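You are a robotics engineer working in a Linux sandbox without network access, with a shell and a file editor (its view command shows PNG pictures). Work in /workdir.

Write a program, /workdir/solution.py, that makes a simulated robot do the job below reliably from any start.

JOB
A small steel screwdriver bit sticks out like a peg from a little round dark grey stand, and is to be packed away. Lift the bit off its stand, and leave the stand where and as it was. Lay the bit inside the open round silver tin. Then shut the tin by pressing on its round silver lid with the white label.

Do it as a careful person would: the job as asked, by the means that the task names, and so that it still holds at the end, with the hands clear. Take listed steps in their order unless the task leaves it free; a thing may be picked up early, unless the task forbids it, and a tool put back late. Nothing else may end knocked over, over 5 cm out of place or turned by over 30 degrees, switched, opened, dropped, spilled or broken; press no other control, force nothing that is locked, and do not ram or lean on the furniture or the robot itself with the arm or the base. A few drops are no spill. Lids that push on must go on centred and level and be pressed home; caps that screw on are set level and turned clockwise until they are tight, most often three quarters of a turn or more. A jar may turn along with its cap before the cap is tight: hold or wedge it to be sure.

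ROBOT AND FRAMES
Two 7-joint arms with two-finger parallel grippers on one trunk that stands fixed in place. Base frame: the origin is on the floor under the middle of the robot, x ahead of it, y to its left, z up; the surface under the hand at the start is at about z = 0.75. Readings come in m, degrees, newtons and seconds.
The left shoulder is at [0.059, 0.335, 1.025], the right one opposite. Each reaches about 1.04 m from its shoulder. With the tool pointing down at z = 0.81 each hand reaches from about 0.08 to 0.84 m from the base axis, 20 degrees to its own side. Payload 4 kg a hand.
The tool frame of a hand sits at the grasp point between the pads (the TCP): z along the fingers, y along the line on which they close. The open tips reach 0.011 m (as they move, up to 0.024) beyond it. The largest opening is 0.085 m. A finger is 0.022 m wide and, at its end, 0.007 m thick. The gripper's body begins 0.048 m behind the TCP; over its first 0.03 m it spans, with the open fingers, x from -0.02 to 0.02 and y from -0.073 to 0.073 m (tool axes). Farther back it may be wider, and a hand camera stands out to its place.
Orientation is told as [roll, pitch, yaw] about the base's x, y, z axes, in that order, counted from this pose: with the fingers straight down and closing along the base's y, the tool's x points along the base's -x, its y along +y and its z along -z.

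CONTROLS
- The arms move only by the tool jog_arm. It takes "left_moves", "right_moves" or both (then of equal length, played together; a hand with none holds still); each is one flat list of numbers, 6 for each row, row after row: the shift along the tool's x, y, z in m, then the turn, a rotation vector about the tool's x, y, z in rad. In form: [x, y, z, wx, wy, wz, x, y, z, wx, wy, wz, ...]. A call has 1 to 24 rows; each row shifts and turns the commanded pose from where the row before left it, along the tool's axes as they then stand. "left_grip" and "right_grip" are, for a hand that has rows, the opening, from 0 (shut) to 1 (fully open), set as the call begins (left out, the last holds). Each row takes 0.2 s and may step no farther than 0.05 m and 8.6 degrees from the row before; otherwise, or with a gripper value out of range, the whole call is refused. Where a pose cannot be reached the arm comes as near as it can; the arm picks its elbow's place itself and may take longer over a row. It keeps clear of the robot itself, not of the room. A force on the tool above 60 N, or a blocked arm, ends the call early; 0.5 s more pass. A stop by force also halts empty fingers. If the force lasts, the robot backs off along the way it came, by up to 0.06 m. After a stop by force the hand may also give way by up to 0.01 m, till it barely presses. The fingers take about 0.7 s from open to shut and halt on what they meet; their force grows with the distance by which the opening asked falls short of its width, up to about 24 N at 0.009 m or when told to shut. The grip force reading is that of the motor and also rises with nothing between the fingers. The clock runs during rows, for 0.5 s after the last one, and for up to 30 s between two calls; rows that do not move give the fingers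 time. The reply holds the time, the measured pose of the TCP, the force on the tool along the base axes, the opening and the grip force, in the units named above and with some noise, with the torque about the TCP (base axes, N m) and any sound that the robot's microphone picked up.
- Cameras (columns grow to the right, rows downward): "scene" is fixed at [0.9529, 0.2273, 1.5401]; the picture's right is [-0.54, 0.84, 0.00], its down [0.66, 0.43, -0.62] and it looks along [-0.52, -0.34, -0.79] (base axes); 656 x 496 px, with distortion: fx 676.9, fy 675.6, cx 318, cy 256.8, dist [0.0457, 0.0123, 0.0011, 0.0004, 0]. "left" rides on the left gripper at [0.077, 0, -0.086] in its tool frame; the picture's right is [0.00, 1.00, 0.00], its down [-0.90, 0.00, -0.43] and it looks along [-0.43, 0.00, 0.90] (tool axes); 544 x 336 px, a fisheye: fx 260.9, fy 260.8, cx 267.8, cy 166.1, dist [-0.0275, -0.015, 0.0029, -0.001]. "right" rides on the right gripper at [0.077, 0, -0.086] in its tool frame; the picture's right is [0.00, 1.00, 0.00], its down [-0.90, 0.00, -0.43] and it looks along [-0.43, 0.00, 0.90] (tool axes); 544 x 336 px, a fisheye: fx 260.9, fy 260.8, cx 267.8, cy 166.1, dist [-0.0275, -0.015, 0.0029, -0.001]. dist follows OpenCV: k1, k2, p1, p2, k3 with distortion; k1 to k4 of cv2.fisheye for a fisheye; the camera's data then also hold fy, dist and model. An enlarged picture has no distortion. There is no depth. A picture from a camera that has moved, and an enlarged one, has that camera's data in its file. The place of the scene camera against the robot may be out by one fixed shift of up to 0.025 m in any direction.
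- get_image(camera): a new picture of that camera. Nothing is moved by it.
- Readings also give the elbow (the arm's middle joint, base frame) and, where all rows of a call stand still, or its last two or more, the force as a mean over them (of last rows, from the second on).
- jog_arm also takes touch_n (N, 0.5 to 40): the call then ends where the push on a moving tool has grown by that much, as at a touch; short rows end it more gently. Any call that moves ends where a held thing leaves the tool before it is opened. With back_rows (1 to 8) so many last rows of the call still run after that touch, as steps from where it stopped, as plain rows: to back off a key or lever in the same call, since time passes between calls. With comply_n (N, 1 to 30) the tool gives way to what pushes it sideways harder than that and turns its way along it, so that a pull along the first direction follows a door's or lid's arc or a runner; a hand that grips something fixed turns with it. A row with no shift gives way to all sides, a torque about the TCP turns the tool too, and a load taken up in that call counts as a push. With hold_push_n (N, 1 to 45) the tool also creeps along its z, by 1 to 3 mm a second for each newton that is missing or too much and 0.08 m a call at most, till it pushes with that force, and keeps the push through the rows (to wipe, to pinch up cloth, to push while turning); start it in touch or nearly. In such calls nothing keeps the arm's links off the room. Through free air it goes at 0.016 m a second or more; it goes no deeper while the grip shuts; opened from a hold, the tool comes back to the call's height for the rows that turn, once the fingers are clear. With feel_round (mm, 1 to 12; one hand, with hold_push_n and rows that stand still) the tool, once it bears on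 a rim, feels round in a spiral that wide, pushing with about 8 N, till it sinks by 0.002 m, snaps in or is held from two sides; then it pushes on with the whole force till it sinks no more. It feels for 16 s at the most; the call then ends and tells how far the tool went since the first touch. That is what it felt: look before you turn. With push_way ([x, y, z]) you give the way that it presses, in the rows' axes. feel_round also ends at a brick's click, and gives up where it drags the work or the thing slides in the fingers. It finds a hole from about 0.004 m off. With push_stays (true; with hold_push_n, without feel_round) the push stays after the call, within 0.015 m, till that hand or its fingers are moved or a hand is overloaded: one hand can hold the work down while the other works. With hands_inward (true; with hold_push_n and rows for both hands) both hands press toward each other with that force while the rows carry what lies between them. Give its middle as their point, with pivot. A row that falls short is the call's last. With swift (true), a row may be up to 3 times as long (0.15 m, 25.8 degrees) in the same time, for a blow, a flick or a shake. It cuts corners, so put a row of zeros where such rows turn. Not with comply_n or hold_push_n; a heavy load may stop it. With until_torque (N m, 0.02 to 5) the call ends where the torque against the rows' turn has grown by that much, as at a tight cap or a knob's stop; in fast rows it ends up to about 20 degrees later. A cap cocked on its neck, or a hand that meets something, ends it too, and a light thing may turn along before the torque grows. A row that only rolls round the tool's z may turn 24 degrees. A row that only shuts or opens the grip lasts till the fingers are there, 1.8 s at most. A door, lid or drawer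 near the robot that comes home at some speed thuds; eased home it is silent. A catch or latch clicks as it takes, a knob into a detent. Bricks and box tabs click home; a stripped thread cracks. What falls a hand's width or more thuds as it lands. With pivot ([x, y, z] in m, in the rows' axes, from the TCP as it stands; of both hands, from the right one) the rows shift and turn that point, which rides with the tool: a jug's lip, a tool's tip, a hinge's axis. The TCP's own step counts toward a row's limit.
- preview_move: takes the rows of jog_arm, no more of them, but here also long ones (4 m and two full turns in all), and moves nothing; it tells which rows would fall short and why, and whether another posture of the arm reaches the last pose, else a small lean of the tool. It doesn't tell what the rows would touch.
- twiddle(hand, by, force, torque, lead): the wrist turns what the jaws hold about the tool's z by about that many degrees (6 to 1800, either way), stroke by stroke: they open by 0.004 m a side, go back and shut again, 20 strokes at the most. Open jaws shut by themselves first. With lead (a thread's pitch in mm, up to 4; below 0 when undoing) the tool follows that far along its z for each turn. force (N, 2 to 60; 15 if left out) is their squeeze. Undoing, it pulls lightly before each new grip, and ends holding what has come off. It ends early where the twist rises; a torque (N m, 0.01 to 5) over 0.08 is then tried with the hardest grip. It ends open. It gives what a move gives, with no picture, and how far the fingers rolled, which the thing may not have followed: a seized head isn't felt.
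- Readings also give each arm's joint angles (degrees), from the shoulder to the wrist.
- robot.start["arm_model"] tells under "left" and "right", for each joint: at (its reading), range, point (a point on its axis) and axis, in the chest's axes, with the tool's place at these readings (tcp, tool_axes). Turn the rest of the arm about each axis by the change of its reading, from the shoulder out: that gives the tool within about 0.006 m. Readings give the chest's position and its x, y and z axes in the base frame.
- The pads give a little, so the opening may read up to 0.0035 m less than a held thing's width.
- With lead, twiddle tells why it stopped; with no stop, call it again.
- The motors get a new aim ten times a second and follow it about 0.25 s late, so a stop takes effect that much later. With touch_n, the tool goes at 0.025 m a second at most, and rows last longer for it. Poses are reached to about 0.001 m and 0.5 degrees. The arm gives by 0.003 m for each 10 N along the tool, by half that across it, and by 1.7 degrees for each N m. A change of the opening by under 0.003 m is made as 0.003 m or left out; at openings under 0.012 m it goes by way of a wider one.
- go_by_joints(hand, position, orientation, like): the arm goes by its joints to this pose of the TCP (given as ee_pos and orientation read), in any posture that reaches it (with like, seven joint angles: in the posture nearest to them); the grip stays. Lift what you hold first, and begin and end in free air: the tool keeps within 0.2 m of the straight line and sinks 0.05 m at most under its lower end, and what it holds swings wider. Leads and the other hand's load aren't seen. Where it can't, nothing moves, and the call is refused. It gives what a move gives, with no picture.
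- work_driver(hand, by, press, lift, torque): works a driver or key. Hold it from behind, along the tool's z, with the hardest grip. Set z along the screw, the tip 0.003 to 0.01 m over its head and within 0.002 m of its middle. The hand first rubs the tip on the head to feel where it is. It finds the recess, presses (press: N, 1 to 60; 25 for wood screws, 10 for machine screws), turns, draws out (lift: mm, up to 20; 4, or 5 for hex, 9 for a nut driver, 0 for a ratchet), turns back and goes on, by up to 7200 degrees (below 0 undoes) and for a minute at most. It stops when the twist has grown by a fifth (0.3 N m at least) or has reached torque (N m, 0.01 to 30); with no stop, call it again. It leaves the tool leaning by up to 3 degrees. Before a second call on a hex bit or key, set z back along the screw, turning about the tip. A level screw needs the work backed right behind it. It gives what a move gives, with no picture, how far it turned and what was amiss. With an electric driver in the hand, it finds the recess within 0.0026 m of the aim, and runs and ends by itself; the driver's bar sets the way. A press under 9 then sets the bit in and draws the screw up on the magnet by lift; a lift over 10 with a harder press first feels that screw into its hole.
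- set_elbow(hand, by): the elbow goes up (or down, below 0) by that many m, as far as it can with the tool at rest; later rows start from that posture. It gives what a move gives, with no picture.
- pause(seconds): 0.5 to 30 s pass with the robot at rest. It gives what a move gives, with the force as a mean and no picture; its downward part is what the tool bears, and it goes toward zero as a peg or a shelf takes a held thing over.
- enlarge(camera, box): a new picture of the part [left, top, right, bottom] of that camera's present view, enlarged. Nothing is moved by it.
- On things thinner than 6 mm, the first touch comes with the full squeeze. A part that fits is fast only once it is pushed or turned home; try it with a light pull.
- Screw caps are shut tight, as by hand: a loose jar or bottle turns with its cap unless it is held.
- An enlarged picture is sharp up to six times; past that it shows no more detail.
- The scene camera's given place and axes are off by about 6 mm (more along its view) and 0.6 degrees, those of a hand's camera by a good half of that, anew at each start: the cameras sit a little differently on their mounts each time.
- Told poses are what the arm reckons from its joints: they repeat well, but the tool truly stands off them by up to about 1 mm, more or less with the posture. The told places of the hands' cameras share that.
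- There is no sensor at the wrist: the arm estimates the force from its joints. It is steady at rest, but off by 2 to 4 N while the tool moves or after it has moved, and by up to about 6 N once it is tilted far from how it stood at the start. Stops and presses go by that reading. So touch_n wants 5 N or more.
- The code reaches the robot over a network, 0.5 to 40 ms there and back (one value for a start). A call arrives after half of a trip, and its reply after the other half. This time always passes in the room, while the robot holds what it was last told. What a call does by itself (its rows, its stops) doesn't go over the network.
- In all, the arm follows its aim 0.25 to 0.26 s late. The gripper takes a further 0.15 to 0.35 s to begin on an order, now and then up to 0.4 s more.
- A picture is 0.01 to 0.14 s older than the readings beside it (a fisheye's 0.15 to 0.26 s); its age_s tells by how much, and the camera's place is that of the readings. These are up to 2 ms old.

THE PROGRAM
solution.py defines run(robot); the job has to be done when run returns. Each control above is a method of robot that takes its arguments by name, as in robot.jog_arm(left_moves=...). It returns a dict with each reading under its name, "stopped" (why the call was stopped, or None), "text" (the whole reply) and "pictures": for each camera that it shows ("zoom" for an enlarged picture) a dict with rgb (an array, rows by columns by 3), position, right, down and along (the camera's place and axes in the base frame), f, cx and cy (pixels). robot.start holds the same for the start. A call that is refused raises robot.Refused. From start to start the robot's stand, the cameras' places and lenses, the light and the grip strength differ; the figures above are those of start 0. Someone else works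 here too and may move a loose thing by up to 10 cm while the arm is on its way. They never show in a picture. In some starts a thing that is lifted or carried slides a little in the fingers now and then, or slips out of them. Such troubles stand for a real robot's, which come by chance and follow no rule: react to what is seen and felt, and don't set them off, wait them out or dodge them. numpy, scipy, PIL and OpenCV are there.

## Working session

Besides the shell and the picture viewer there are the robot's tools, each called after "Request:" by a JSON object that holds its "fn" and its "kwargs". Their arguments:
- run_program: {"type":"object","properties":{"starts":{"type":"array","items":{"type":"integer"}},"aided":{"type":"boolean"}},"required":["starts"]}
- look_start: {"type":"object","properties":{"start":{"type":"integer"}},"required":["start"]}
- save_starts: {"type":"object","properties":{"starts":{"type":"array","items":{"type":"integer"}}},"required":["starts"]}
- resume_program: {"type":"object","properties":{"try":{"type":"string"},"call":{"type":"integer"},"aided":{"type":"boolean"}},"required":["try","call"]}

Start 0 reads:
clock: 0.0
left_ee_pos: [0.4909, 0.2319, 0.9864]
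left_orientation: [0.0, 0.0, 0.0]
left_force: [0.0, 0.0, 0.0]
left_ft_torque: [0.0, 0.0, 0.0]
left_finger_gap: 0.085
left_grasp_force: 0.1
left_joint angles: [-14.2, 26.4, -40.1, 90.5, 17.8, 69.7, 150.8]
left_elbow: [0.2359, 0.382, 1.4029]
right_ee_pos: [0.5039, -0.2036, 1.0475]
right_orientation: [0.0, 0.0, 0.1]
right_force: [0.0, 0.0, 0.0]
right_ft_torque: [0.0, 0.0, 0.0]
right_finger_gap: 0.085
right_grasp_force: 0.0
right_joint angles: [-14.0, 28.7, -49.3, 78.5, 21.6, 82.4, 145.6]
right_elbow: [0.2501, -0.3849, 1.3962]
chest position: [0.0, 0.0, 1.025]
chest axes: [[1.0, -0.0002, 0.0], [0.0002, 1.0, 0.0], [0.0, 0.0, 1.0]]
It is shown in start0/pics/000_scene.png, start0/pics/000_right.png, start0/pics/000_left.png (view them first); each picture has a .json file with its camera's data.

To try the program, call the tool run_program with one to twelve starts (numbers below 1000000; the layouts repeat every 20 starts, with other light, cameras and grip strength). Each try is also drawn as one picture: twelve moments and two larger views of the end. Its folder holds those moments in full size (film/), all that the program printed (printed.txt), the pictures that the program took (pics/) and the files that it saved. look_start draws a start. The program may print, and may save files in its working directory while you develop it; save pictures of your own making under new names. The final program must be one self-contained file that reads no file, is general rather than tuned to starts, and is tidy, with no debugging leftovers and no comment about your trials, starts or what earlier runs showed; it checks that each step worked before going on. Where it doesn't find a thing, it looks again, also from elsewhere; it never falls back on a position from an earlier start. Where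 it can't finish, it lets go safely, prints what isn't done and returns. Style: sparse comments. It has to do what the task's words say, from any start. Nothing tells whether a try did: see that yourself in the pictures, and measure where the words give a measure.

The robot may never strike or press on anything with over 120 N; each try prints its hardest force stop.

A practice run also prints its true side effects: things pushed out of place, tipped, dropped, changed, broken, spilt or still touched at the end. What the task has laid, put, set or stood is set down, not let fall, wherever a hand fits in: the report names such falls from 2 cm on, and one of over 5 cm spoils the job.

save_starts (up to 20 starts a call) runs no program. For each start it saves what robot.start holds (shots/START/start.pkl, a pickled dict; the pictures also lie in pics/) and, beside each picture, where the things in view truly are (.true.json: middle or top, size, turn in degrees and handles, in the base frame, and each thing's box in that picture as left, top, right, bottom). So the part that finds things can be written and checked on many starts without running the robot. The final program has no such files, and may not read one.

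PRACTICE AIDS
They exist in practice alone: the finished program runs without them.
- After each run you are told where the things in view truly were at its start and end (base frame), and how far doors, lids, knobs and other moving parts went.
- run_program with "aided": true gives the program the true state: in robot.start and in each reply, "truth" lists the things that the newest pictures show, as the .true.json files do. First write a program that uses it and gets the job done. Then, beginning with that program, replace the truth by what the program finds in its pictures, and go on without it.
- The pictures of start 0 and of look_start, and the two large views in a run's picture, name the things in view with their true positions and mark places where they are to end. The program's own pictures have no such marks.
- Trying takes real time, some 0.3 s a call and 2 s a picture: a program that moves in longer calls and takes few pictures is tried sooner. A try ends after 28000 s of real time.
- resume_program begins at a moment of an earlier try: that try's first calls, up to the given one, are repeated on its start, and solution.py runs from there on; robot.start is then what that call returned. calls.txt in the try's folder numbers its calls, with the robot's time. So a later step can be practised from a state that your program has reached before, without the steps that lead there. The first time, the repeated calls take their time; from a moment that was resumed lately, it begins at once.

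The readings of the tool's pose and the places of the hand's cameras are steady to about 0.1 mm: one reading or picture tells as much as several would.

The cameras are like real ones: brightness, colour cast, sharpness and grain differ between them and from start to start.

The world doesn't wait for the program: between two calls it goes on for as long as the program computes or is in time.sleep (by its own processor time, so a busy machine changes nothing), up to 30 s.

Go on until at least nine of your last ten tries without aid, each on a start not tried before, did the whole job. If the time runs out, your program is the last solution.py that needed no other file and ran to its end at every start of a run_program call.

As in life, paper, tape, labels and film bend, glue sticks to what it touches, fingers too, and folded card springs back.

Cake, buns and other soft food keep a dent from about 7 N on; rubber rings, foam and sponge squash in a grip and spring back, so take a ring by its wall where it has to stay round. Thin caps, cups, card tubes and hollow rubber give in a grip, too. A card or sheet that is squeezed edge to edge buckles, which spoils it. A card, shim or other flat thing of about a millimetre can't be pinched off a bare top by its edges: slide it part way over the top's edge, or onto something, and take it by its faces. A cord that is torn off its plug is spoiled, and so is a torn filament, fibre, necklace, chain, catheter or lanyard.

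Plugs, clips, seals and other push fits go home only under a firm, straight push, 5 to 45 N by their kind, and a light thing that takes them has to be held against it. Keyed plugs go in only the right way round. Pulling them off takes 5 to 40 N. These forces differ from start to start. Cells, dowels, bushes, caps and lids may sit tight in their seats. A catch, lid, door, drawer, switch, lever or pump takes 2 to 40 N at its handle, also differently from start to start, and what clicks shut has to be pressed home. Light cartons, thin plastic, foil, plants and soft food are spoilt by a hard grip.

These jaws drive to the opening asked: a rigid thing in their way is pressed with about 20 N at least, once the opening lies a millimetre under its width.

```bash
cd /workdir; ls -laR . | head -50; cat start0/pics/*.json; nproc; python3 -V
```

```text
.:
total 16
drwxr-xr-x  4 agent agent 4096 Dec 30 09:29 .
drwxr-xr-x 22 root  root  4096 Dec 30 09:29 ..
drwxr-xr-x  2 agent agent 4096 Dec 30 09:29 pics
drwxr-xr-x  3 agent agent 4096 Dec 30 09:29 start0

./pics:
total 8
drwxr-xr-x 2 agent agent 4096 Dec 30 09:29 .
drwxr-xr-x 4 agent agent 4096 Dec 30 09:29 ..

./start0:
total 12
drwxr-xr-x 3 agent agent 4096 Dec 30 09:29 .
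drwxr-xr-x 4 agent agent 4096 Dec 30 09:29 ..
drwxr-xr-x 2 agent agent 4096 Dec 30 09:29 pics

./start0/pics:
total 1064
drwxr-xr-x 2 agent agent   4096 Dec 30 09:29 .
drwxr-xr-x 3 agent agent   4096 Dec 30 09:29 ..
-rw-r--r-- 1 agent agent    271 Jan  1  1970 000_left.json
-rw-r--r-- 1 agent agent 265674 Jan  1  1970 000_left.png
-rw-r--r-- 1 agent agent    272 Jan  1  1970 000_right.json
-rw-r--r-- 1 agent agent 286085 Jan  1  1970 000_right.png
-rw-r--r-- 1 agent agent    274 Jan  1  1970 000_scene.json
-rw-r--r-- 1 agent agent 513244 Jan  1  1970 000_scene.png
{"position": [0.4144, 0.2313, 1.0726], "right": [0.0001, 1.0, 0.0002], "down": [0.9029, -0.0002, 0.4297], "along": [0.4297, 0.0002, -0.9029], "f": 260.9, "cx": 267.8, "cy": 166.1, "fy": 260.8, "dist": [-0.0275, -0.015, 0.0029, -0.001], "model": "fisheye", "age_s": 0.225}{"position": [0.4278, -0.2042, 1.1329], "right": [-0.0019, 1.0, 0.0001], "down": [0.9029, 0.0018, 0.4299], "along": [0.4299, 0.0009, -0.9029], "f": 260.9, "cx": 267.8, "cy": 166.1, "fy": 260.8, "dist": [-0.0275, -0.015, 0.0029, -0.001], "model": "fisheye", "age_s": 0.229}{"position": [0.9529, 0.2273, 1.5401], "right": [-0.5425, 0.8401, 0.0], "down": [0.6597, 0.426, -0.6191], "along": [-0.5201, -0.3359, -0.7853], "f": 676.9, "cx": 318.0, "cy": 256.8, "fy": 675.6, "dist": [0.0457, 0.0123, 0.0011, 0.0004, 0], "model": "radial", "age_s": 0.051}2
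Python 3.13.15
```

View /workdir/start0/pics/000_scene.png

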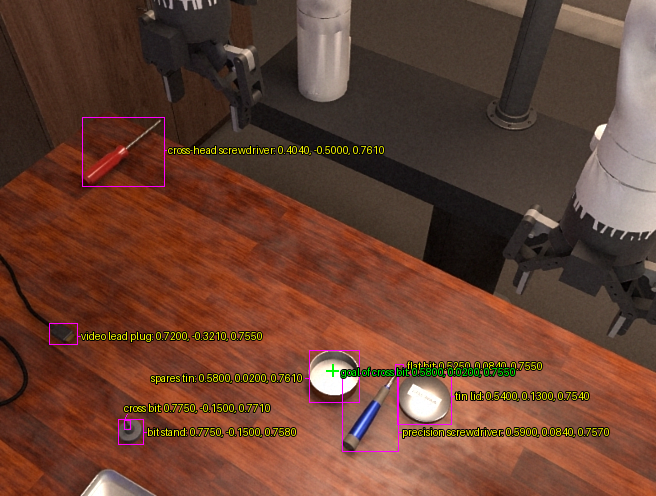

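View /workdir/start0/pics/000_right.png

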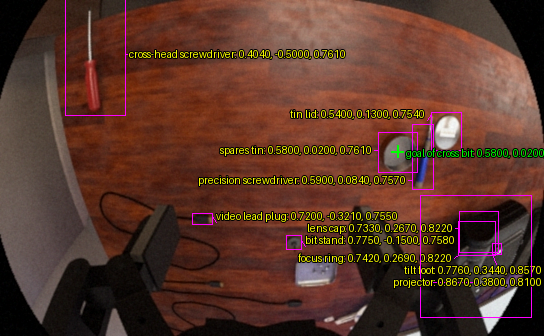

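View /workdir/start0/pics/000_left.png

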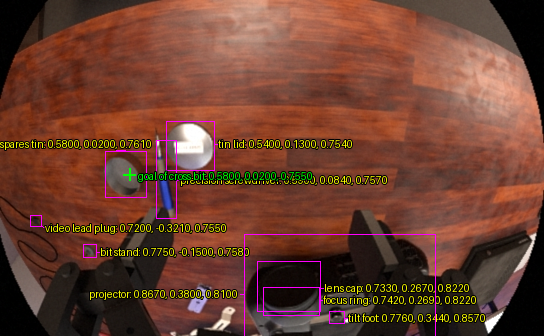

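Request:
{"fn": "save_starts", "kwargs": {"starts": [0,1,2,3,4,5,6,7,8,9,10,11,12,13,14,15,16,17,18,19]}}

```text
shots/0: start.pkl, pics/000_scene.true.json, pics/000_right.true.json, pics/000_left.true.json
shots/1: start.pkl, pics/000_scene.true.json, pics/000_right.true.json, pics/000_left.true.json
shots/2: start.pkl, pics/000_scene.true.json, pics/000_right.true.json, pics/000_left.true.json
shots/3: start.pkl, pics/000_scene.true.json, pics/000_right.true.json, pics/000_left.true.json
shots/4: start.pkl, pics/000_scene.true.json, pics/000_right.true.json, pics/000_left.true.json
shots/5: start.pkl, pics/000_scene.true.json, pics/000_right.true.json, pics/000_left.true.json
shots/6: start.pkl, pics/000_scene.true.json, pics/000_right.true.json, pics/000_left.true.json
shots/7: start.pkl, pics/000_scene.true.json, pics/000_right.true.json, pics/000_left.true.json
shots/8: start.pkl, pics/000_scene.true.json, pics/000_right.true.json, pics/000_left.true.json
shots/9: start.pkl, pics/000_scene.true.json, pics/000_right.true.json, pics/000_left.true.json
shots/10: start.pkl, pics/000_scene.true.json, pics/000_right.true.json, pics/000_left.true.json
shots/11: start.pkl, pics/000_scene.true.json, pics/000_right.true.json, pics/000_left.true.json
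shots/12: start.pkl, pics/000_scene.true.json, pics/000_right.true.json, pics/000_left.true.json
shots/13: start.pkl, pics/000_scene.true.json, pics/000_right.true.json, pics/000_left.true.json
shots/14: start.pkl, pics/000_scene.true.json, pics/000_right.true.json, pics/000_left.true.json
shots/15: start.pkl, pics/000_scene.true.json, pics/000_right.true.json, pics/000_left.true.json
shots/16: start.pkl, pics/000_scene.true.json, pics/000_right.true.json, pics/000_left.true.json
shots/17: start.pkl, pics/000_scene.true.json, pics/000_right.true.json, pics/000_left.true.json
shots/18: start.pkl, pics/000_scene.true.json, pics/000_right.true.json, pics/000_left.true.json
shots/19: start.pkl, pics/000_scene.true.json, pics/000_right.true.json, pics/000_left.true.json
```

```bash
cd /workdir; ls shots/0 shots/0/pics; cat shots/0/pics/000_scene.true.json; echo; python3 -c "
import pickle
d=pickle.load(open('shots/0/start.pkl','rb'))
for k,v in d.items():
    if k=='pictures':
        for c,p in v.items(): print(c,{a:(b if a!='rgb' else b.shape) for a,b in p.items()})
    else: print(k,v)
"
```

```text
shots/0:
pics
start.pkl

shots/0/pics:
000_left.json
000_left.png
000_left.true.json
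000_right.json
000_right.png
000_right.true.json
000_scene.json
000_scene.png
000_scene.true.json
{"time_s": 0.0, "things": [{"name": "bit stand", "centre": [0.775, -0.15, 0.758], "size": [0.028, 0.028, 0.016], "yaw": -90.0, "tilt": 0, "foot_top_z": [0.75, 0.766], "box": [118, 419, 143, 444]}, {"name": "cross bit", "centre": [0.775, -0.15, 0.771], "size": [0.004, 0.005, 0.026], "yaw": -90.0, "tilt": 0, "foot_top_z": [0.758, 0.784], "box": [124, 420, 130, 429]}, {"name": "spares tin", "centre": [0.58, 0.02, 0.761], "size": [0.064, 0.064, 0.022], "yaw": -90.0, "tilt": 0, "foot_top_z": [0.75, 0.772], "box": [309, 350, 359, 402]}, {"name": "tin lid", "centre": [0.54, 0.13, 0.754], "size": [0.069, 0.067, 0.008], "yaw": -90.0, "tilt": 0, "foot_top_z": [0.75, 0.758], "box": [397, 374, 451, 424]}, {"name": "flat bit", "centre": [0.525, 0.084, 0.755], "size": [0.004, 0.005, 0.026], "yaw": 83.0, "tilt": 92, "foot_top_z": [0.752, 0.758], "box": [395, 364, 403, 374]}, {"name": "lens cap", "centre": [0.733, 0.267, 0.822], "size": [0.09, 0.09, 0.008], "yaw": -78.0, "tilt": 90, "foot_top_z": [0.777, 0.867]}, {"name": "precision screwdriver", "centre": [0.59, 0.084, 0.757], "size": [0.019, 0.019, 0.12], "yaw": 83.0, "tilt": 92, "foot_top_z": [0.743, 0.771], "box": [342, 373, 398, 451]}, {"name": "focus ring", "centre": [0.742, 0.269, 0.822], "handles": [[0.743, 0.269, 0.822]], "moves": "turns", "axis": [-0.98, -0.22, 0.0], "pivot": [0.749, 0.27, 0.822], "now": 20.0, "shut_open": [0.0, 120.0]}, {"name": "tilt foot", "centre": [0.776, 0.344, 0.857], "size": [0.018, 0.018, 0.018], "yaw": -78.0, "tilt": 0, "foot_top_z": [0.848, 0.866]}, {"name": "video lead plug", "centre": [0.72, -0.321, 0.755], "size": [0.019, 0.01, 0.031], "yaw": 0.0, "tilt": 90, "foot_top_z": [0.75, 0.759], "box": [49,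 323, 77, 344]}, {"name": "cross-head screwdriver", "centre": [0.404, -0.5, 0.761], "size": [0.025, 0.022, 0.188], "yaw": -90.0, "tilt": 90, "foot_top_z": [0.75, 0.772], "box": [82, 117, 164, 186]}, {"name": "projector", "centre": [0.867, 0.38, 0.81], "size": [0.32, 0.281, 0.12], "yaw": -78.0, "tilt": 0, "foot_top_z": [0.75, 0.87]}]}
stopped None
text clock: 0.0
left_ee_pos: [0.4909, 0.2319, 0.9864]
left_orientation: [0.0, 0.0, 0.0]
left_force: [0.0, 0.0, 0.0]
left_ft_torque: [0.0, 0.0, 0.0]
left_finger_gap: 0.085
left_grasp_force: 0.1
left_joint angles: [-14.2, 26.4, -40.1, 90.5, 17.8, 69.7, 150.8]
left_elbow: [0.2359, 0.382, 1.4029]
right_ee_pos: [0.5039, -0.2036, 1.0475]
right_orientation: [0.0, 0.0, 0.1]
right_force: [0.0, 0.0, 0.0]
right_ft_torque: [0.0, 0.0, 0.0]
right_finger_gap: 0.085
right_grasp_force: 0.0
right_joint angles: [-14.0, 28.7, -49.3, 78.5, 21.6, 82.4, 145.6]
right_elbow: [0.2501, -0.3849, 1.3962]
chest position: [0.0, 0.0, 1.025]
chest axes: [[1.0, -0.0002, 0.0], [0.0002, 1.0, 0.0], [0.0, 0.0, 1.0]]
clock 0.0
left_ee_pos [0.4909, 0.2319, 0.9864]
left_orientation [0.0, 0.0, 0.0]
left_force [0.0, 0.0, 0.0]
left_ft_torque [0.0, 0.0, 0.0]
left_finger_gap 0.085
left_grasp_force 0.1
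left_joint angles [-14.2, 26.4, -40.1, 90.5, 17.8, 69.7, 150.8]
left_elbow [0.2359, 0.382, 1.4029]
right_ee_pos [0.5039, -0.2036, 1.0475]
right_orientation [0.0, 0.0, 0.1]
right_force [0.0, 0.0, 0.0]
right_ft_torque [0.0, 0.0, 0.0]
right_finger_gap 0.085
right_grasp_force 0.0
right_joint angles [-14.0, 28.7, -49.3, 78.5, 21.6, 82.4, 145.6]
right_elbow [0.2501, -0.3849, 1.3962]
chest position [0.0, 0.0, 1.025]
chest axes [[1.0, -0.0002, 0.0], [0.0002, 1.0, 0.0], [0.0, 0.0, 1.0]]
scene {'position': array([0.9529, 0.2273, 1.5401]), 'right': array([-0.5425,  0.8401,  0.    ]), 'down': array([ 0.6597,  0.426 , -0.6191]), 'along': array([-0.5201, -0.3359, -0.7853]), 'f': 676.9, 'cx': 318.0, 'cy': 256.8, 'fy': 675.6, 'dist': array([0.0457, 0.0123, 0.0011, 0.0004, 0.    ]), 'model': 'radial', 'age_s': 0.051, 'rgb': (496, 656, 3)}
right {'position': array([ 0.4278, -0.2042,  1.1329]), 'right': array([-1.9e-03,  1.0e+00,  1.0e-04]), 'down': array([0.9029, 0.0018, 0.4299]), 'along': array([ 4.299e-01,  9.000e-04, -9.029e-01]), 'f': 260.9, 'cx': 267.8, 'cy': 166.1, 'fy': 260.8, 'dist': array([-0.0275, -0.015 ,  0.0029, -0.001 ]), 'model': 'fisheye', 'age_s': 0.229, 'rgb': (336, 544, 3)}
left {'position': array([0.4144, 0.2313, 1.0726]), 'right': array([1.e-04, 1.e+00, 2.e-04]), 'down': array([ 9.029e-01, -2.000e-04,  4.297e-01]), 'along': array([ 4.297e-01,  2.000e-04, -9.029e-01]), 'f': 260.9, 'cx': 267.8, 'cy': 166.1, 'fy': 260.8, 'dist': array([-0.0275, -0.015 ,  0.0029, -0.001 ]), 'model': 'fisheye', 'age_s': 0.225, 'rgb': (336, 544, 3)}
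arm_model {'left': {'at': [-14.19, 26.43, -40.12, 90.45, 17.82, 69.67, 150.81], 'range': [[-175.0, 175.0], [-126.0, 126.0], [-175.0, 175.0], [2.0, 145.0], [-175.0, 175.0], [-117.0, 117.0], [-175.0, 175.0]], 'point': [[0.06, 0.33, -0.1284], [0.0587, 0.3352, 0.0], [0.1479, 0.3643, 0.1884], [0.2363, 0.3817, 0.3786], [0.4045, 0.2806, 0.308], [0.4911, 0.232, 0.2712], [0.4911, 0.2319, 0.1038]], 'axis': [[0.0, 0.0, -1.0], [-0.2451, 0.9695, 0.0], [0.4315, 0.1091, 0.8955], [0.372, 0.8828, -0.2868], [0.8184, -0.4577, -0.3474], [0.4882, 0.8728, 0.0002], [0.0002, 0.0002, -1.0]], 'slides': [False, False, False, False, False, False, False], 'tcp': [0.4911, 0.2319, -0.0383], 'tool_axes': [[-1.0, 0.0005, -0.0002], [0.0005, 1.0, 0.0002], [0.0002, 0.0002, -1.0]]}, 'right': {'at': [-14.05, 28.71, -49.31, 78.51, 21.59, 82.36, 145.58], 'range': [[-175.0, 175.0], [-126.0, 126.0], [-175.0, 175.0], [2.0, 145.0], [-175.0, 175.0], [-117.0, 117.0], [-175.0, 175.0]], 'point': [[0.06, -0.33, -0.1284], [0.0587, -0.3352, 0.0], [0.1552, -0.3659, 0.1845], [0.2501, -0.3854, 0.3713], [0.4173, -0.2633, 0.3461], [0.5037, -0.2037, 0.3321], [0.5038, -0.2035, 0.1646]], 'axis': [[0.0, 0.0, 1.0], [0.2428, 0.9701, 0.0], [-0.4661, 0.1166, -0.877], [-0.4868, 0.7939, 0.3643], [-0.8168, -0.5615, 0.1322], [-0.5665, 0.824, -0.0004], [-0.0008, -0.0001, 1.0]], 'slides': [False, False, False, False, False, False, False], 'tcp': [0.5039, -0.2035, 0.0226], 'tool_axes': [[-1.0, -0.0016, -0.0008], [-0.0016, 1.0, 0.0001], [0.0008, 0.0001, -1.0]]}}
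```

```bash
cd /workdir; python3 -c "
import pickle,json,numpy as np
from PIL import Image
for s in range(20):
    T={}
    seen={}
    for c in ['scene','left','right']:
        for t in json.load(open(f'shots/{s}/pics/000_{c}.true.json'))['things']:
            T[t['name']]=t
            if 'box' in t: seen.setdefault(t['name'],[]).append(c[0])
    d=pickle.load(open(f'shots/{s}/start.pkl','rb'))
    print(s,d['left_ee_pos'],d['right_ee_pos'],d['left_orientation'],d['right_orientation'],d['pictures']['scene']['position'],d['pictures']['scene']['rgb'].shape,d['pictures']['left']['rgb'].shape, d['chest position'])
    for n in ['bit stand','cross bit','spares tin','tin lid']:
        t=T.get(n)
        print('   ',n,t and (t['centre'],t['size'],t['yaw'],t['foot_top_z'],seen.get(n)))
    print('    others',[ (n,t['centre'][:2]) for n,t in T.items() if n not in ['bit stand','cross bit','spares tin','tin lid']])
for k in range(4):
    W=Image.new('RGB',(656*3,496*2))
    for i in range(5):
        s=k*5+i
        im=Image.fromarray(pickle.load(open(f'shots/{s}/start.pkl','rb'))['pictures']['scene']['rgb'])
        W.paste(im,((i%3)*656,(i//3)*496))
    W.save(f'pics/scenes{k}.png')
"
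```

```text
0 [0.4909, 0.2319, 0.9864] [0.5039, -0.2036, 1.0475] [0.0, 0.0, 0.0] [0.0, 0.0, 0.1] [0.9529 0.2273 1.5401] (496, 656, 3) (336, 544, 3) [0.0, 0.0, 1.025]
    bit stand ([0.775, -0.15, 0.758], [0.028, 0.028, 0.016], -90.0, [0.75, 0.766], ['s', 'l', 'r'])
    cross bit ([0.775, -0.15, 0.771], [0.004, 0.005, 0.026], -90.0, [0.758, 0.784], ['s'])
    spares tin ([0.58, 0.02, 0.761], [0.064, 0.064, 0.022], -90.0, [0.75, 0.772], ['s', 'l', 'r'])
    tin lid ([0.54, 0.13, 0.754], [0.069, 0.067, 0.008], -90.0, [0.75, 0.758], ['s', 'l', 'r'])
    others [('flat bit', [0.525, 0.084]), ('lens cap', [0.733, 0.267]), ('precision screwdriver', [0.59, 0.084]), ('focus ring', [0.742, 0.269]), ('tilt foot', [0.776, 0.344]), ('video lead plug', [0.72, -0.321]), ('cross-head screwdriver', [0.404, -0.5]), ('projector', [0.867, 0.38])]
1 [0.5243, 0.2793, 1.0] [0.4143, -0.1995, 1.0756] [-0.1, 0.0, 0.0] [0.0, -0.1, 0.0] [ 1.0173 -0.4606  1.3966] (496, 656, 3) (336, 544, 3) [0.0001, -0.0, 1.025]
    bit stand ([0.875, -0.15, 0.758], [0.028, 0.028, 0.016], -90.0, [0.75, 0.766], ['s', 'r'])
    cross bit ([0.875, -0.15, 0.771], [0.004, 0.005, 0.026], -90.0, [0.758, 0.784], ['s'])
    spares tin ([0.68, 0.02, 0.761], [0.064, 0.064, 0.022], -90.0, [0.75, 0.772], ['s', 'l', 'r'])
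    tin lid ([0.64, 0.13, 0.754], [0.069, 0.067, 0.008], -90.0, [0.75, 0.758], ['s', 'l', 'r'])
    others [('lens cap', [0.833, 0.267]), ('precision screwdriver', [0.69, 0.084]), ('focus ring', [0.842, 0.269]), ('tilt foot', [0.876, 0.344])]
2 [0.498, 0.2184, 1.0178] [0.5004, -0.2131, 0.9864] [0.0, -0.1, 0.0] [0.0, 0.0, -0.1] [ 1.0177 -0.2799  1.4639] (496, 656, 3) (336, 544, 3) [0.0, -0.0001, 1.0247]
    bit stand ([0.825, -0.1, 0.758], [0.028, 0.028, 0.016], -90.0, [0.75, 0.766], ['s', 'r'])
    cross bit None
    spares tin ([0.63, 0.07, 0.761], [0.064, 0.064, 0.022], -90.0, [0.75, 0.772], ['s', 'l', 'r'])
    tin lid ([0.59, 0.18, 0.754], [0.069, 0.067, 0.008], -90.0, [0.75, 0.758], ['s', 'l', 'r'])
    others [('precision screwdriver', [0.64, 0.134]), ('cross-head screwdriver', [0.454, -0.45]), ('lens cap', [0.783, 0.317]), ('video lead plug', [0.77, -0.271]), ('focus ring', [0.792, 0.319]), ('tilt foot', [0.826, 0.394]), ('rubber foot', [0.88, 0.305])]
3 [0.4743, 0.2641, 1.0317] [0.4968, -0.2202, 1.0437] [0.0, 0.1, -0.1] [0.0, -0.1, 0.0] [ 1.0133 -0.1413  1.5166] (496, 656, 3) (336, 544, 3) [-0.0002, 0.0002, 1.0247]
    bit stand ([0.775, -0.15, 0.758], [0.028, 0.028, 0.016], -90.0, [0.75, 0.766], ['s', 'l', 'r'])
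    cross bit None
    spares tin ([0.58, 0.02, 0.761], [0.064, 0.064, 0.022], -90.0, [0.75, 0.772], ['s', 'l', 'r'])
    tin lid ([0.54, 0.13, 0.754], [0.069, 0.067, 0.008], -90.0, [0.75, 0.758], ['s', 'l', 'r'])
    others [('lens cap', [0.733, 0.267]), ('focus ring', [0.742, 0.269]), ('precision screwdriver', [0.59, 0.084]), ('tilt foot', [0.776, 0.344]), ('video lead plug', [0.72, -0.321]), ('rubber foot', [0.83, 0.255]), ('cross-head screwdriver', [0.404, -0.5])]
4 [0.501, 0.2102, 0.9842] [0.4288, -0.1651, 1.0753] [-0.1, -0.1, 0.0] [0.0, 0.0, 0.0] [ 0.9598 -0.416   1.4788] (496, 656, 3) (336, 544, 3) [-0.0002, -0.0001, 1.0246]
    bit stand ([0.875, -0.15, 0.758], [0.028, 0.028, 0.016], -90.0, [0.75, 0.766], ['s', 'r'])
    cross bit ([0.875, -0.15, 0.771], [0.004, 0.005, 0.026], -90.0, [0.758, 0.784], ['s'])
    spares tin ([0.68, 0.02, 0.761], [0.064, 0.064, 0.022], -90.0, [0.75, 0.772], ['s', 'l', 'r'])
    tin lid ([0.64, 0.13, 0.754], [0.069, 0.067, 0.008], -90.0, [0.75, 0.758], ['s', 'l', 'r'])
    others [('precision screwdriver', [0.69, 0.084]), ('lens cap', [0.833, 0.267]), ('focus ring', [0.842, 0.269]), ('tilt foot', [0.876, 0.344]), ('rubber foot', [0.93, 0.255])]
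5 [0.4828, 0.2484, 1.0817] [0.3312, -0.548, 1.0654] [0.0, 0.0, 0.0] [0.1, 0.1, 0.2] [ 1.0399 -0.7582  1.4339] (496, 656, 3) (336, 544, 3) [0.0001, -0.0002, 1.0249]
    bit stand ([0.825, -0.1, 0.758], [0.028, 0.028, 0.016], -90.0, [0.75, 0.766], ['s', 'l'])
    cross bit ([0.825, -0.1, 0.771], [0.004, 0.005, 0.026], -90.0, [0.758, 0.784], ['s'])
    spares tin ([0.63, 0.07, 0.761], [0.064, 0.064, 0.022], -90.0, [0.75, 0.772], ['s', 'l', 'r'])
    tin lid ([0.59, 0.18, 0.754], [0.069, 0.067, 0.008], -90.0, [0.75, 0.758], ['s', 'l', 'r'])
    others [('cross-head screwdriver', [0.454, -0.45]), ('precision screwdriver', [0.64, 0.134]), ('lens cap', [0.783, 0.317]), ('focus ring', [0.792, 0.319]), ('tilt foot', [0.826, 0.394])]
6 [0.5022, 0.208, 1.0189] [0.4091, -0.2099, 1.0886] [-0.1, 0.0, 0.1] [0.0, 0.1, 0.0] [ 1.0031 -0.2248  1.4893] (496, 656, 3) (336, 544, 3) [0.0, 0.0001, 1.0248]
    bit stand ([0.775, -0.15, 0.758], [0.028, 0.028, 0.016], -90.0, [0.75, 0.766], ['s', 'l', 'r'])
    cross bit None
    spares tin ([0.58, 0.02, 0.761], [0.064, 0.064, 0.022], -90.0, [0.75, 0.772], ['s', 'l', 'r'])
    tin lid ([0.54, 0.13, 0.754], [0.069, 0.067, 0.008], -90.0, [0.75, 0.758], ['s', 'l', 'r'])
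    others [('lens cap', [0.733, 0.267]), ('precision screwdriver', [0.59, 0.084]), ('focus ring', [0.742, 0.269]), ('tilt foot', [0.776, 0.344]), ('rubber foot', [0.83, 0.255]), ('cross-head screwdriver', [0.404, -0.5])]
7 [0.502, 0.2099, 1.0088] [0.501, -0.2104, 1.0136] [0.0, 0.0, 0.2] [0.0, 0.0, 0.0] [ 1.0745 -0.2594  1.4973] (496, 656, 3) (336, 544, 3) [-0.0, 0.0001, 1.0248]
    bit stand ([0.875, -0.15, 0.758], [0.028, 0.028, 0.016], -90.0, [0.75, 0.766], ['s', 'r'])
    cross bit None
    spares tin ([0.68, 0.02, 0.761], [0.064, 0.064, 0.022], -90.0, [0.75, 0.772], ['s', 'l', 'r'])
    tin lid ([0.64, 0.13, 0.754], [0.069, 0.067, 0.008], -90.0, [0.75, 0.758], ['s', 'l', 'r'])
    others [('precision screwdriver', [0.69, 0.084]), ('lens cap', [0.833, 0.267]), ('cross-head screwdriver', [0.504, -0.5]), ('focus ring', [0.842, 0.269]), ('tilt foot', [0.876, 0.344]), ('video lead plug', [0.82, -0.321])]
8 [0.4548, 0.2984, 1.0472] [0.3319, -0.549, 1.0829] [0.0, 0.0, 0.1] [0.0, 0.0, 0.0] [0.7767 0.5125 1.5876] (496, 656, 3) (336, 544, 3) [-0.0, -0.0, 1.0247]
    bit stand ([0.825, -0.1, 0.758], [0.028, 0.028, 0.016], -90.0, [0.75, 0.766], ['s', 'l'])
    cross bit None
    spares tin ([0.63, 0.07, 0.761], [0.064, 0.064, 0.022], -90.0, [0.75, 0.772], ['s', 'l', 'r'])
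    tin lid ([0.59, 0.18, 0.754], [0.069, 0.067, 0.008], -90.0, [0.75, 0.758], ['s', 'l', 'r'])
    others [('flat bit', [0.575, 0.134]), ('cross-head screwdriver', [0.454, -0.45]), ('precision screwdriver', [0.64, 0.134]), ('lens cap', [0.783, 0.317]), ('focus ring', [0.792, 0.319]), ('tilt foot', [0.826, 0.394])]
9 [0.4282, 0.1694, 1.067] [0.3141, -0.5685, 1.055] [-0.1, 0.1, -0.1] [0.0, 0.0, 0.0] [ 0.8621 -0.5977  1.6328] (496, 656, 3) (336, 544, 3) [-0.0, 0.0002, 1.0248]
    bit stand ([0.775, -0.15, 0.758], [0.028, 0.028, 0.016], -90.0, [0.75, 0.766], ['s'])
    cross bit ([0.775, -0.15, 0.771], [0.004, 0.005, 0.026], -90.0, [0.758, 0.784], ['s'])
    spares tin ([0.58, 0.02, 0.761], [0.064, 0.064, 0.022], -90.0, [0.75, 0.772], ['s', 'l', 'r'])
    tin lid ([0.54, 0.13, 0.754], [0.069, 0.067, 0.008], -90.0, [0.75, 0.758], ['s', 'l', 'r'])
    others [('cross-head screwdriver', [0.404, -0.5]), ('precision screwdriver', [0.59, 0.084]), ('lens cap', [0.733, 0.267]), ('focus ring', [0.742, 0.269]), ('tilt foot', [0.776, 0.344])]
10 [0.5056, 0.2795, 1.0013] [0.5142, -0.1767, 0.9999] [0.0, 0.0, 0.1] [-0.2, 0.0, 0.2] [ 1.2525 -0.0896  1.4046] (496, 656, 3) (336, 544, 3) [-0.0001, -0.0, 1.0247]
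    bit stand ([0.875, -0.15, 0.758], [0.028, 0.028, 0.016], -90.0, [0.75, 0.766], ['s', 'l', 'r'])
    cross bit ([0.875, -0.15, 0.771], [0.004, 0.005, 0.026], -90.0, [0.758, 0.784], ['s'])
    spares tin ([0.68, 0.02, 0.761], [0.064, 0.064, 0.022], -90.0, [0.75, 0.772], ['s', 'l', 'r'])
    tin lid ([0.64, 0.13, 0.754], [0.069, 0.067, 0.008], -90.0, [0.75, 0.758], ['s', 'l', 'r'])
    others [('lens cap', [0.833, 0.267]), ('precision screwdriver', [0.69, 0.084]), ('focus ring', [0.842, 0.269]), ('tilt foot', [0.876, 0.344]), ('cross-head screwdriver', [0.504, -0.5]), ('video lead plug', [0.82, -0.321]), ('rubber foot', [0.93, 0.255])]
11 [0.483, 0.2484, 1.0028] [0.5172, -0.1675, 1.02] [0.0, 0.0, -0.1] [0.0, 0.0, 0.0] [0.948  0.5575 1.3492] (496, 656, 3) (336, 544, 3) [-0.0, -0.0, 1.0248]
    bit stand ([0.825, -0.1, 0.758], [0.028, 0.028, 0.016], -90.0, [0.75, 0.766], ['s', 'r'])
    cross bit ([0.825, -0.1, 0.771], [0.004, 0.005, 0.026], -90.0, [0.758, 0.784], ['s'])
    spares tin ([0.63, 0.07, 0.761], [0.064, 0.064, 0.022], -90.0, [0.75, 0.772], ['s', 'l', 'r'])
    tin lid ([0.59, 0.18, 0.754], [0.069, 0.067, 0.008], -90.0, [0.75, 0.758], ['s', 'l', 'r'])
    others [('flat bit', [0.575, 0.134]), ('precision screwdriver', [0.64, 0.134]), ('lens cap', [0.783, 0.317]), ('focus ring', [0.792, 0.319]), ('video lead plug', [0.77, -0.271]), ('cross-head screwdriver', [0.454, -0.45]), ('tilt foot', [0.826, 0.394])]
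12 [0.5164, 0.1693, 0.9878] [0.5127, -0.1802, 1.0434] [0.0, 0.0, 0.0] [0.0, 0.0, 0.0] [ 0.7947 -0.533   1.4515] (496, 656, 3) (336, 544, 3) [0.0001, 0.0, 1.0246]
    bit stand ([0.875, -0.15, 0.758], [0.028, 0.028, 0.016], -90.0, [0.75, 0.766], ['s', 'r'])
    cross bit ([0.875, -0.15, 0.771], [0.004, 0.005, 0.026], -90.0, [0.758, 0.784], ['s'])
    spares tin ([0.68, 0.02, 0.761], [0.064, 0.064, 0.022], -90.0, [0.75, 0.772], ['s', 'l', 'r'])
    tin lid ([0.64, 0.13, 0.754], [0.069, 0.067, 0.008], -90.0, [0.75, 0.758], ['s', 'l', 'r'])
    others [('flat bit', [0.625, 0.084]), ('precision screwdriver', [0.69, 0.084]), ('lens cap', [0.833, 0.267]), ('focus ring', [0.842, 0.269]), ('tilt foot', [0.876, 0.344]), ('cross-head screwdriver', [0.504, -0.5]), ('rubber foot', [0.93, 0.255]), ('video lead plug', [0.82, -0.321])]
13 [0.5033, 0.2043, 0.9998] [0.4344, -0.1507, 1.0496] [0.0, 0.0, 0.2] [0.0, 0.0, 0.0] [ 1.0717 -0.314   1.3924] (496, 656, 3) (336, 544, 3) [0.0, -0.0, 1.0249]
    bit stand ([0.825, -0.1, 0.758], [0.028, 0.028, 0.016], -90.0, [0.75, 0.766], ['s', 'r'])
    cross bit ([0.825, -0.1, 0.771], [0.004, 0.005, 0.026], -90.0, [0.758, 0.784], ['s'])
    spares tin ([0.63, 0.07, 0.761], [0.064, 0.064, 0.022], -90.0, [0.75, 0.772], ['s', 'l', 'r'])
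    tin lid ([0.59, 0.18, 0.754], [0.069, 0.067, 0.008], -90.0, [0.75, 0.758], ['s', 'l', 'r'])
    others [('precision screwdriver', [0.64, 0.134]), ('lens cap', [0.783, 0.317]), ('focus ring', [0.792, 0.319]), ('tilt foot', [0.826, 0.394]), ('cross-head screwdriver', [0.454, -0.45])]
14 [0.4953, 0.2223, 0.9895] [0.4084, -0.2103, 1.0845] [0.0, 0.0, 0.0] [0.0, 0.0, 0.0] [0.9243 0.5453 1.4021] (496, 656, 3) (336, 544, 3) [0.0002, -0.0002, 1.0248]
    bit stand ([0.875, -0.15, 0.758], [0.028, 0.028, 0.016], -90.0, [0.75, 0.766], ['s', 'r'])
    cross bit ([0.875, -0.15, 0.771], [0.004, 0.005, 0.026], -90.0, [0.758, 0.784], ['s'])
    spares tin ([0.68, 0.02, 0.761], [0.064, 0.064, 0.022], -90.0, [0.75, 0.772], ['s', 'l'])
    tin lid ([0.64, 0.13, 0.754], [0.069, 0.067, 0.008], -90.0, [0.75, 0.758], ['s', 'l', 'r'])
    others [('flat bit', [0.625, 0.084]), ('precision screwdriver', [0.69, 0.084]), ('lens cap', [0.833, 0.267])]
15 [0.4773, 0.26, 1.0051] [0.4411, -0.1294, 1.0766] [0.0, 0.0, 0.0] [0.0, 0.1, 0.0] [ 1.1289 -0.0563  1.463 ] (496, 656, 3) (336, 544, 3) [-0.0, -0.0, 1.0249]
    bit stand ([0.825, -0.1, 0.758], [0.028, 0.028, 0.016], -90.0, [0.75, 0.766], ['s', 'r'])
    cross bit ([0.825, -0.1, 0.771], [0.004, 0.005, 0.026], -90.0, [0.758, 0.784], ['s'])
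    spares tin ([0.63, 0.07, 0.761], [0.064, 0.064, 0.022], -90.0, [0.75, 0.772], ['s', 'l', 'r'])
    tin lid ([0.59, 0.18, 0.754], [0.069, 0.067, 0.008], -90.0, [0.75, 0.758], ['s', 'l', 'r'])
    others [('precision screwdriver', [0.64, 0.134]), ('lens cap', [0.783, 0.317]), ('focus ring', [0.792, 0.319]), ('tilt foot', [0.826, 0.394]), ('rubber foot', [0.88, 0.305])]
16 [0.4145, 0.1989, 1.0846] [0.5084, -0.1923, 1.0239] [0.0, 0.0, 0.1] [0.0, 0.0, 0.0] [ 0.8655 -0.5019  1.4535] (496, 656, 3) (336, 544, 3) [0.0, -0.0001, 1.0247]
    bit stand ([0.875, -0.15, 0.758], [0.028, 0.028, 0.016], -90.0, [0.75, 0.766], ['s', 'r'])
    cross bit ([0.875, -0.15, 0.771], [0.004, 0.005, 0.026], -90.0, [0.758, 0.784], ['s'])
    spares tin ([0.68, 0.02, 0.761], [0.064, 0.064, 0.022], -90.0, [0.75, 0.772], ['s', 'l', 'r'])
    tin lid ([0.64, 0.13, 0.754], [0.069, 0.067, 0.008], -90.0, [0.75, 0.758], ['s', 'l', 'r'])
    others [('cross-head screwdriver', [0.504, -0.5]), ('video lead plug', [0.82, -0.32]), ('precision screwdriver', [0.69, 0.084])]
17 [0.5295, 0.3359, 1.0135] [0.4307, -0.1607, 1.0667] [0.0, -0.1, 0.0] [-0.1, -0.2, 0.2] [ 0.9632 -0.3418  1.464 ] (496, 656, 3) (336, 544, 3) [0.0, -0.0001, 1.0247]
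    bit stand ([0.825, -0.1, 0.758], [0.028, 0.028, 0.016], -90.0, [0.75, 0.766], ['s', 'l', 'r'])
    cross bit ([0.825, -0.1, 0.771], [0.004, 0.005, 0.026], -90.0, [0.758, 0.784], ['s'])
    spares tin ([0.63, 0.07, 0.761], [0.064, 0.064, 0.022], -90.0, [0.75, 0.772], ['s', 'l', 'r'])
    tin lid ([0.59, 0.18, 0.754], [0.069, 0.067, 0.008], -90.0, [0.75, 0.758], ['s', 'l', 'r'])
    others [('lens cap', [0.783, 0.317]), ('focus ring', [0.792, 0.319]), ('tilt foot', [0.826, 0.394]), ('precision screwdriver', [0.64, 0.134]), ('rubber foot', [0.88, 0.305]), ('cross-head screwdriver', [0.454, -0.45]), ('projector', [0.917, 0.43])]
18 [0.4745, 0.2646, 1.0157] [0.4298, -0.627, 0.9986] [0.0, 0.0, 0.0] [0.0, -0.1, 0.0] [ 1.1277 -0.6366  1.4864] (496, 656, 3) (336, 544, 3) [-0.0001, -0.0, 1.0249]
    bit stand ([0.825, -0.1, 0.758], [0.028, 0.028, 0.016], -90.0, [0.75, 0.766], ['s'])
    cross bit ([0.825, -0.1, 0.771], [0.004, 0.005, 0.026], -90.0, [0.758, 0.784], ['s'])
    spares tin ([0.63, 0.07, 0.761], [0.064, 0.064, 0.022], -90.0, [0.75, 0.772], ['s', 'l', 'r'])
    tin lid ([0.59, 0.18, 0.754], [0.069, 0.067, 0.008], -90.0, [0.75, 0.758], ['s', 'l', 'r'])
    others [('cross-head screwdriver', [0.454, -0.45]), ('precision screwdriver', [0.64, 0.134]), ('lens cap', [0.783, 0.317]), ('focus ring', [0.792, 0.319]), ('tilt foot', [0.826, 0.394])]
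19 [0.4744, 0.2651, 1.0537] [0.5196, -0.1579, 1.0272] [0.0, 0.0, 0.0] [0.0, 0.0, 0.0] [1.2069 0.0389 1.3763] (496, 656, 3) (336, 544, 3) [0.0001, -0.0002, 1.0248]
    bit stand ([0.825, -0.1, 0.758], [0.028, 0.028, 0.016], -90.0, [0.75, 0.766], ['s', 'l', 'r'])
    cross bit ([0.825, -0.1, 0.771], [0.004, 0.005, 0.026], -90.0, [0.758, 0.784], ['s'])
    spares tin ([0.63, 0.07, 0.761], [0.064, 0.064, 0.022], -90.0, [0.75, 0.772], ['s', 'l', 'r'])
    tin lid ([0.59, 0.18, 0.754], [0.069, 0.067, 0.008], -90.0, [0.75, 0.758], ['s', 'l', 'r'])
    others [('precision screwdriver', [0.64, 0.134]), ('video lead plug', [0.77, -0.271]), ('lens cap', [0.783, 0.317]), ('cross-head screwdriver', [0.454, -0.45]), ('focus ring', [0.792, 0.319]), ('tilt foot', [0.826, 0.394]), ('rubber foot', [0.88, 0.305])]
```

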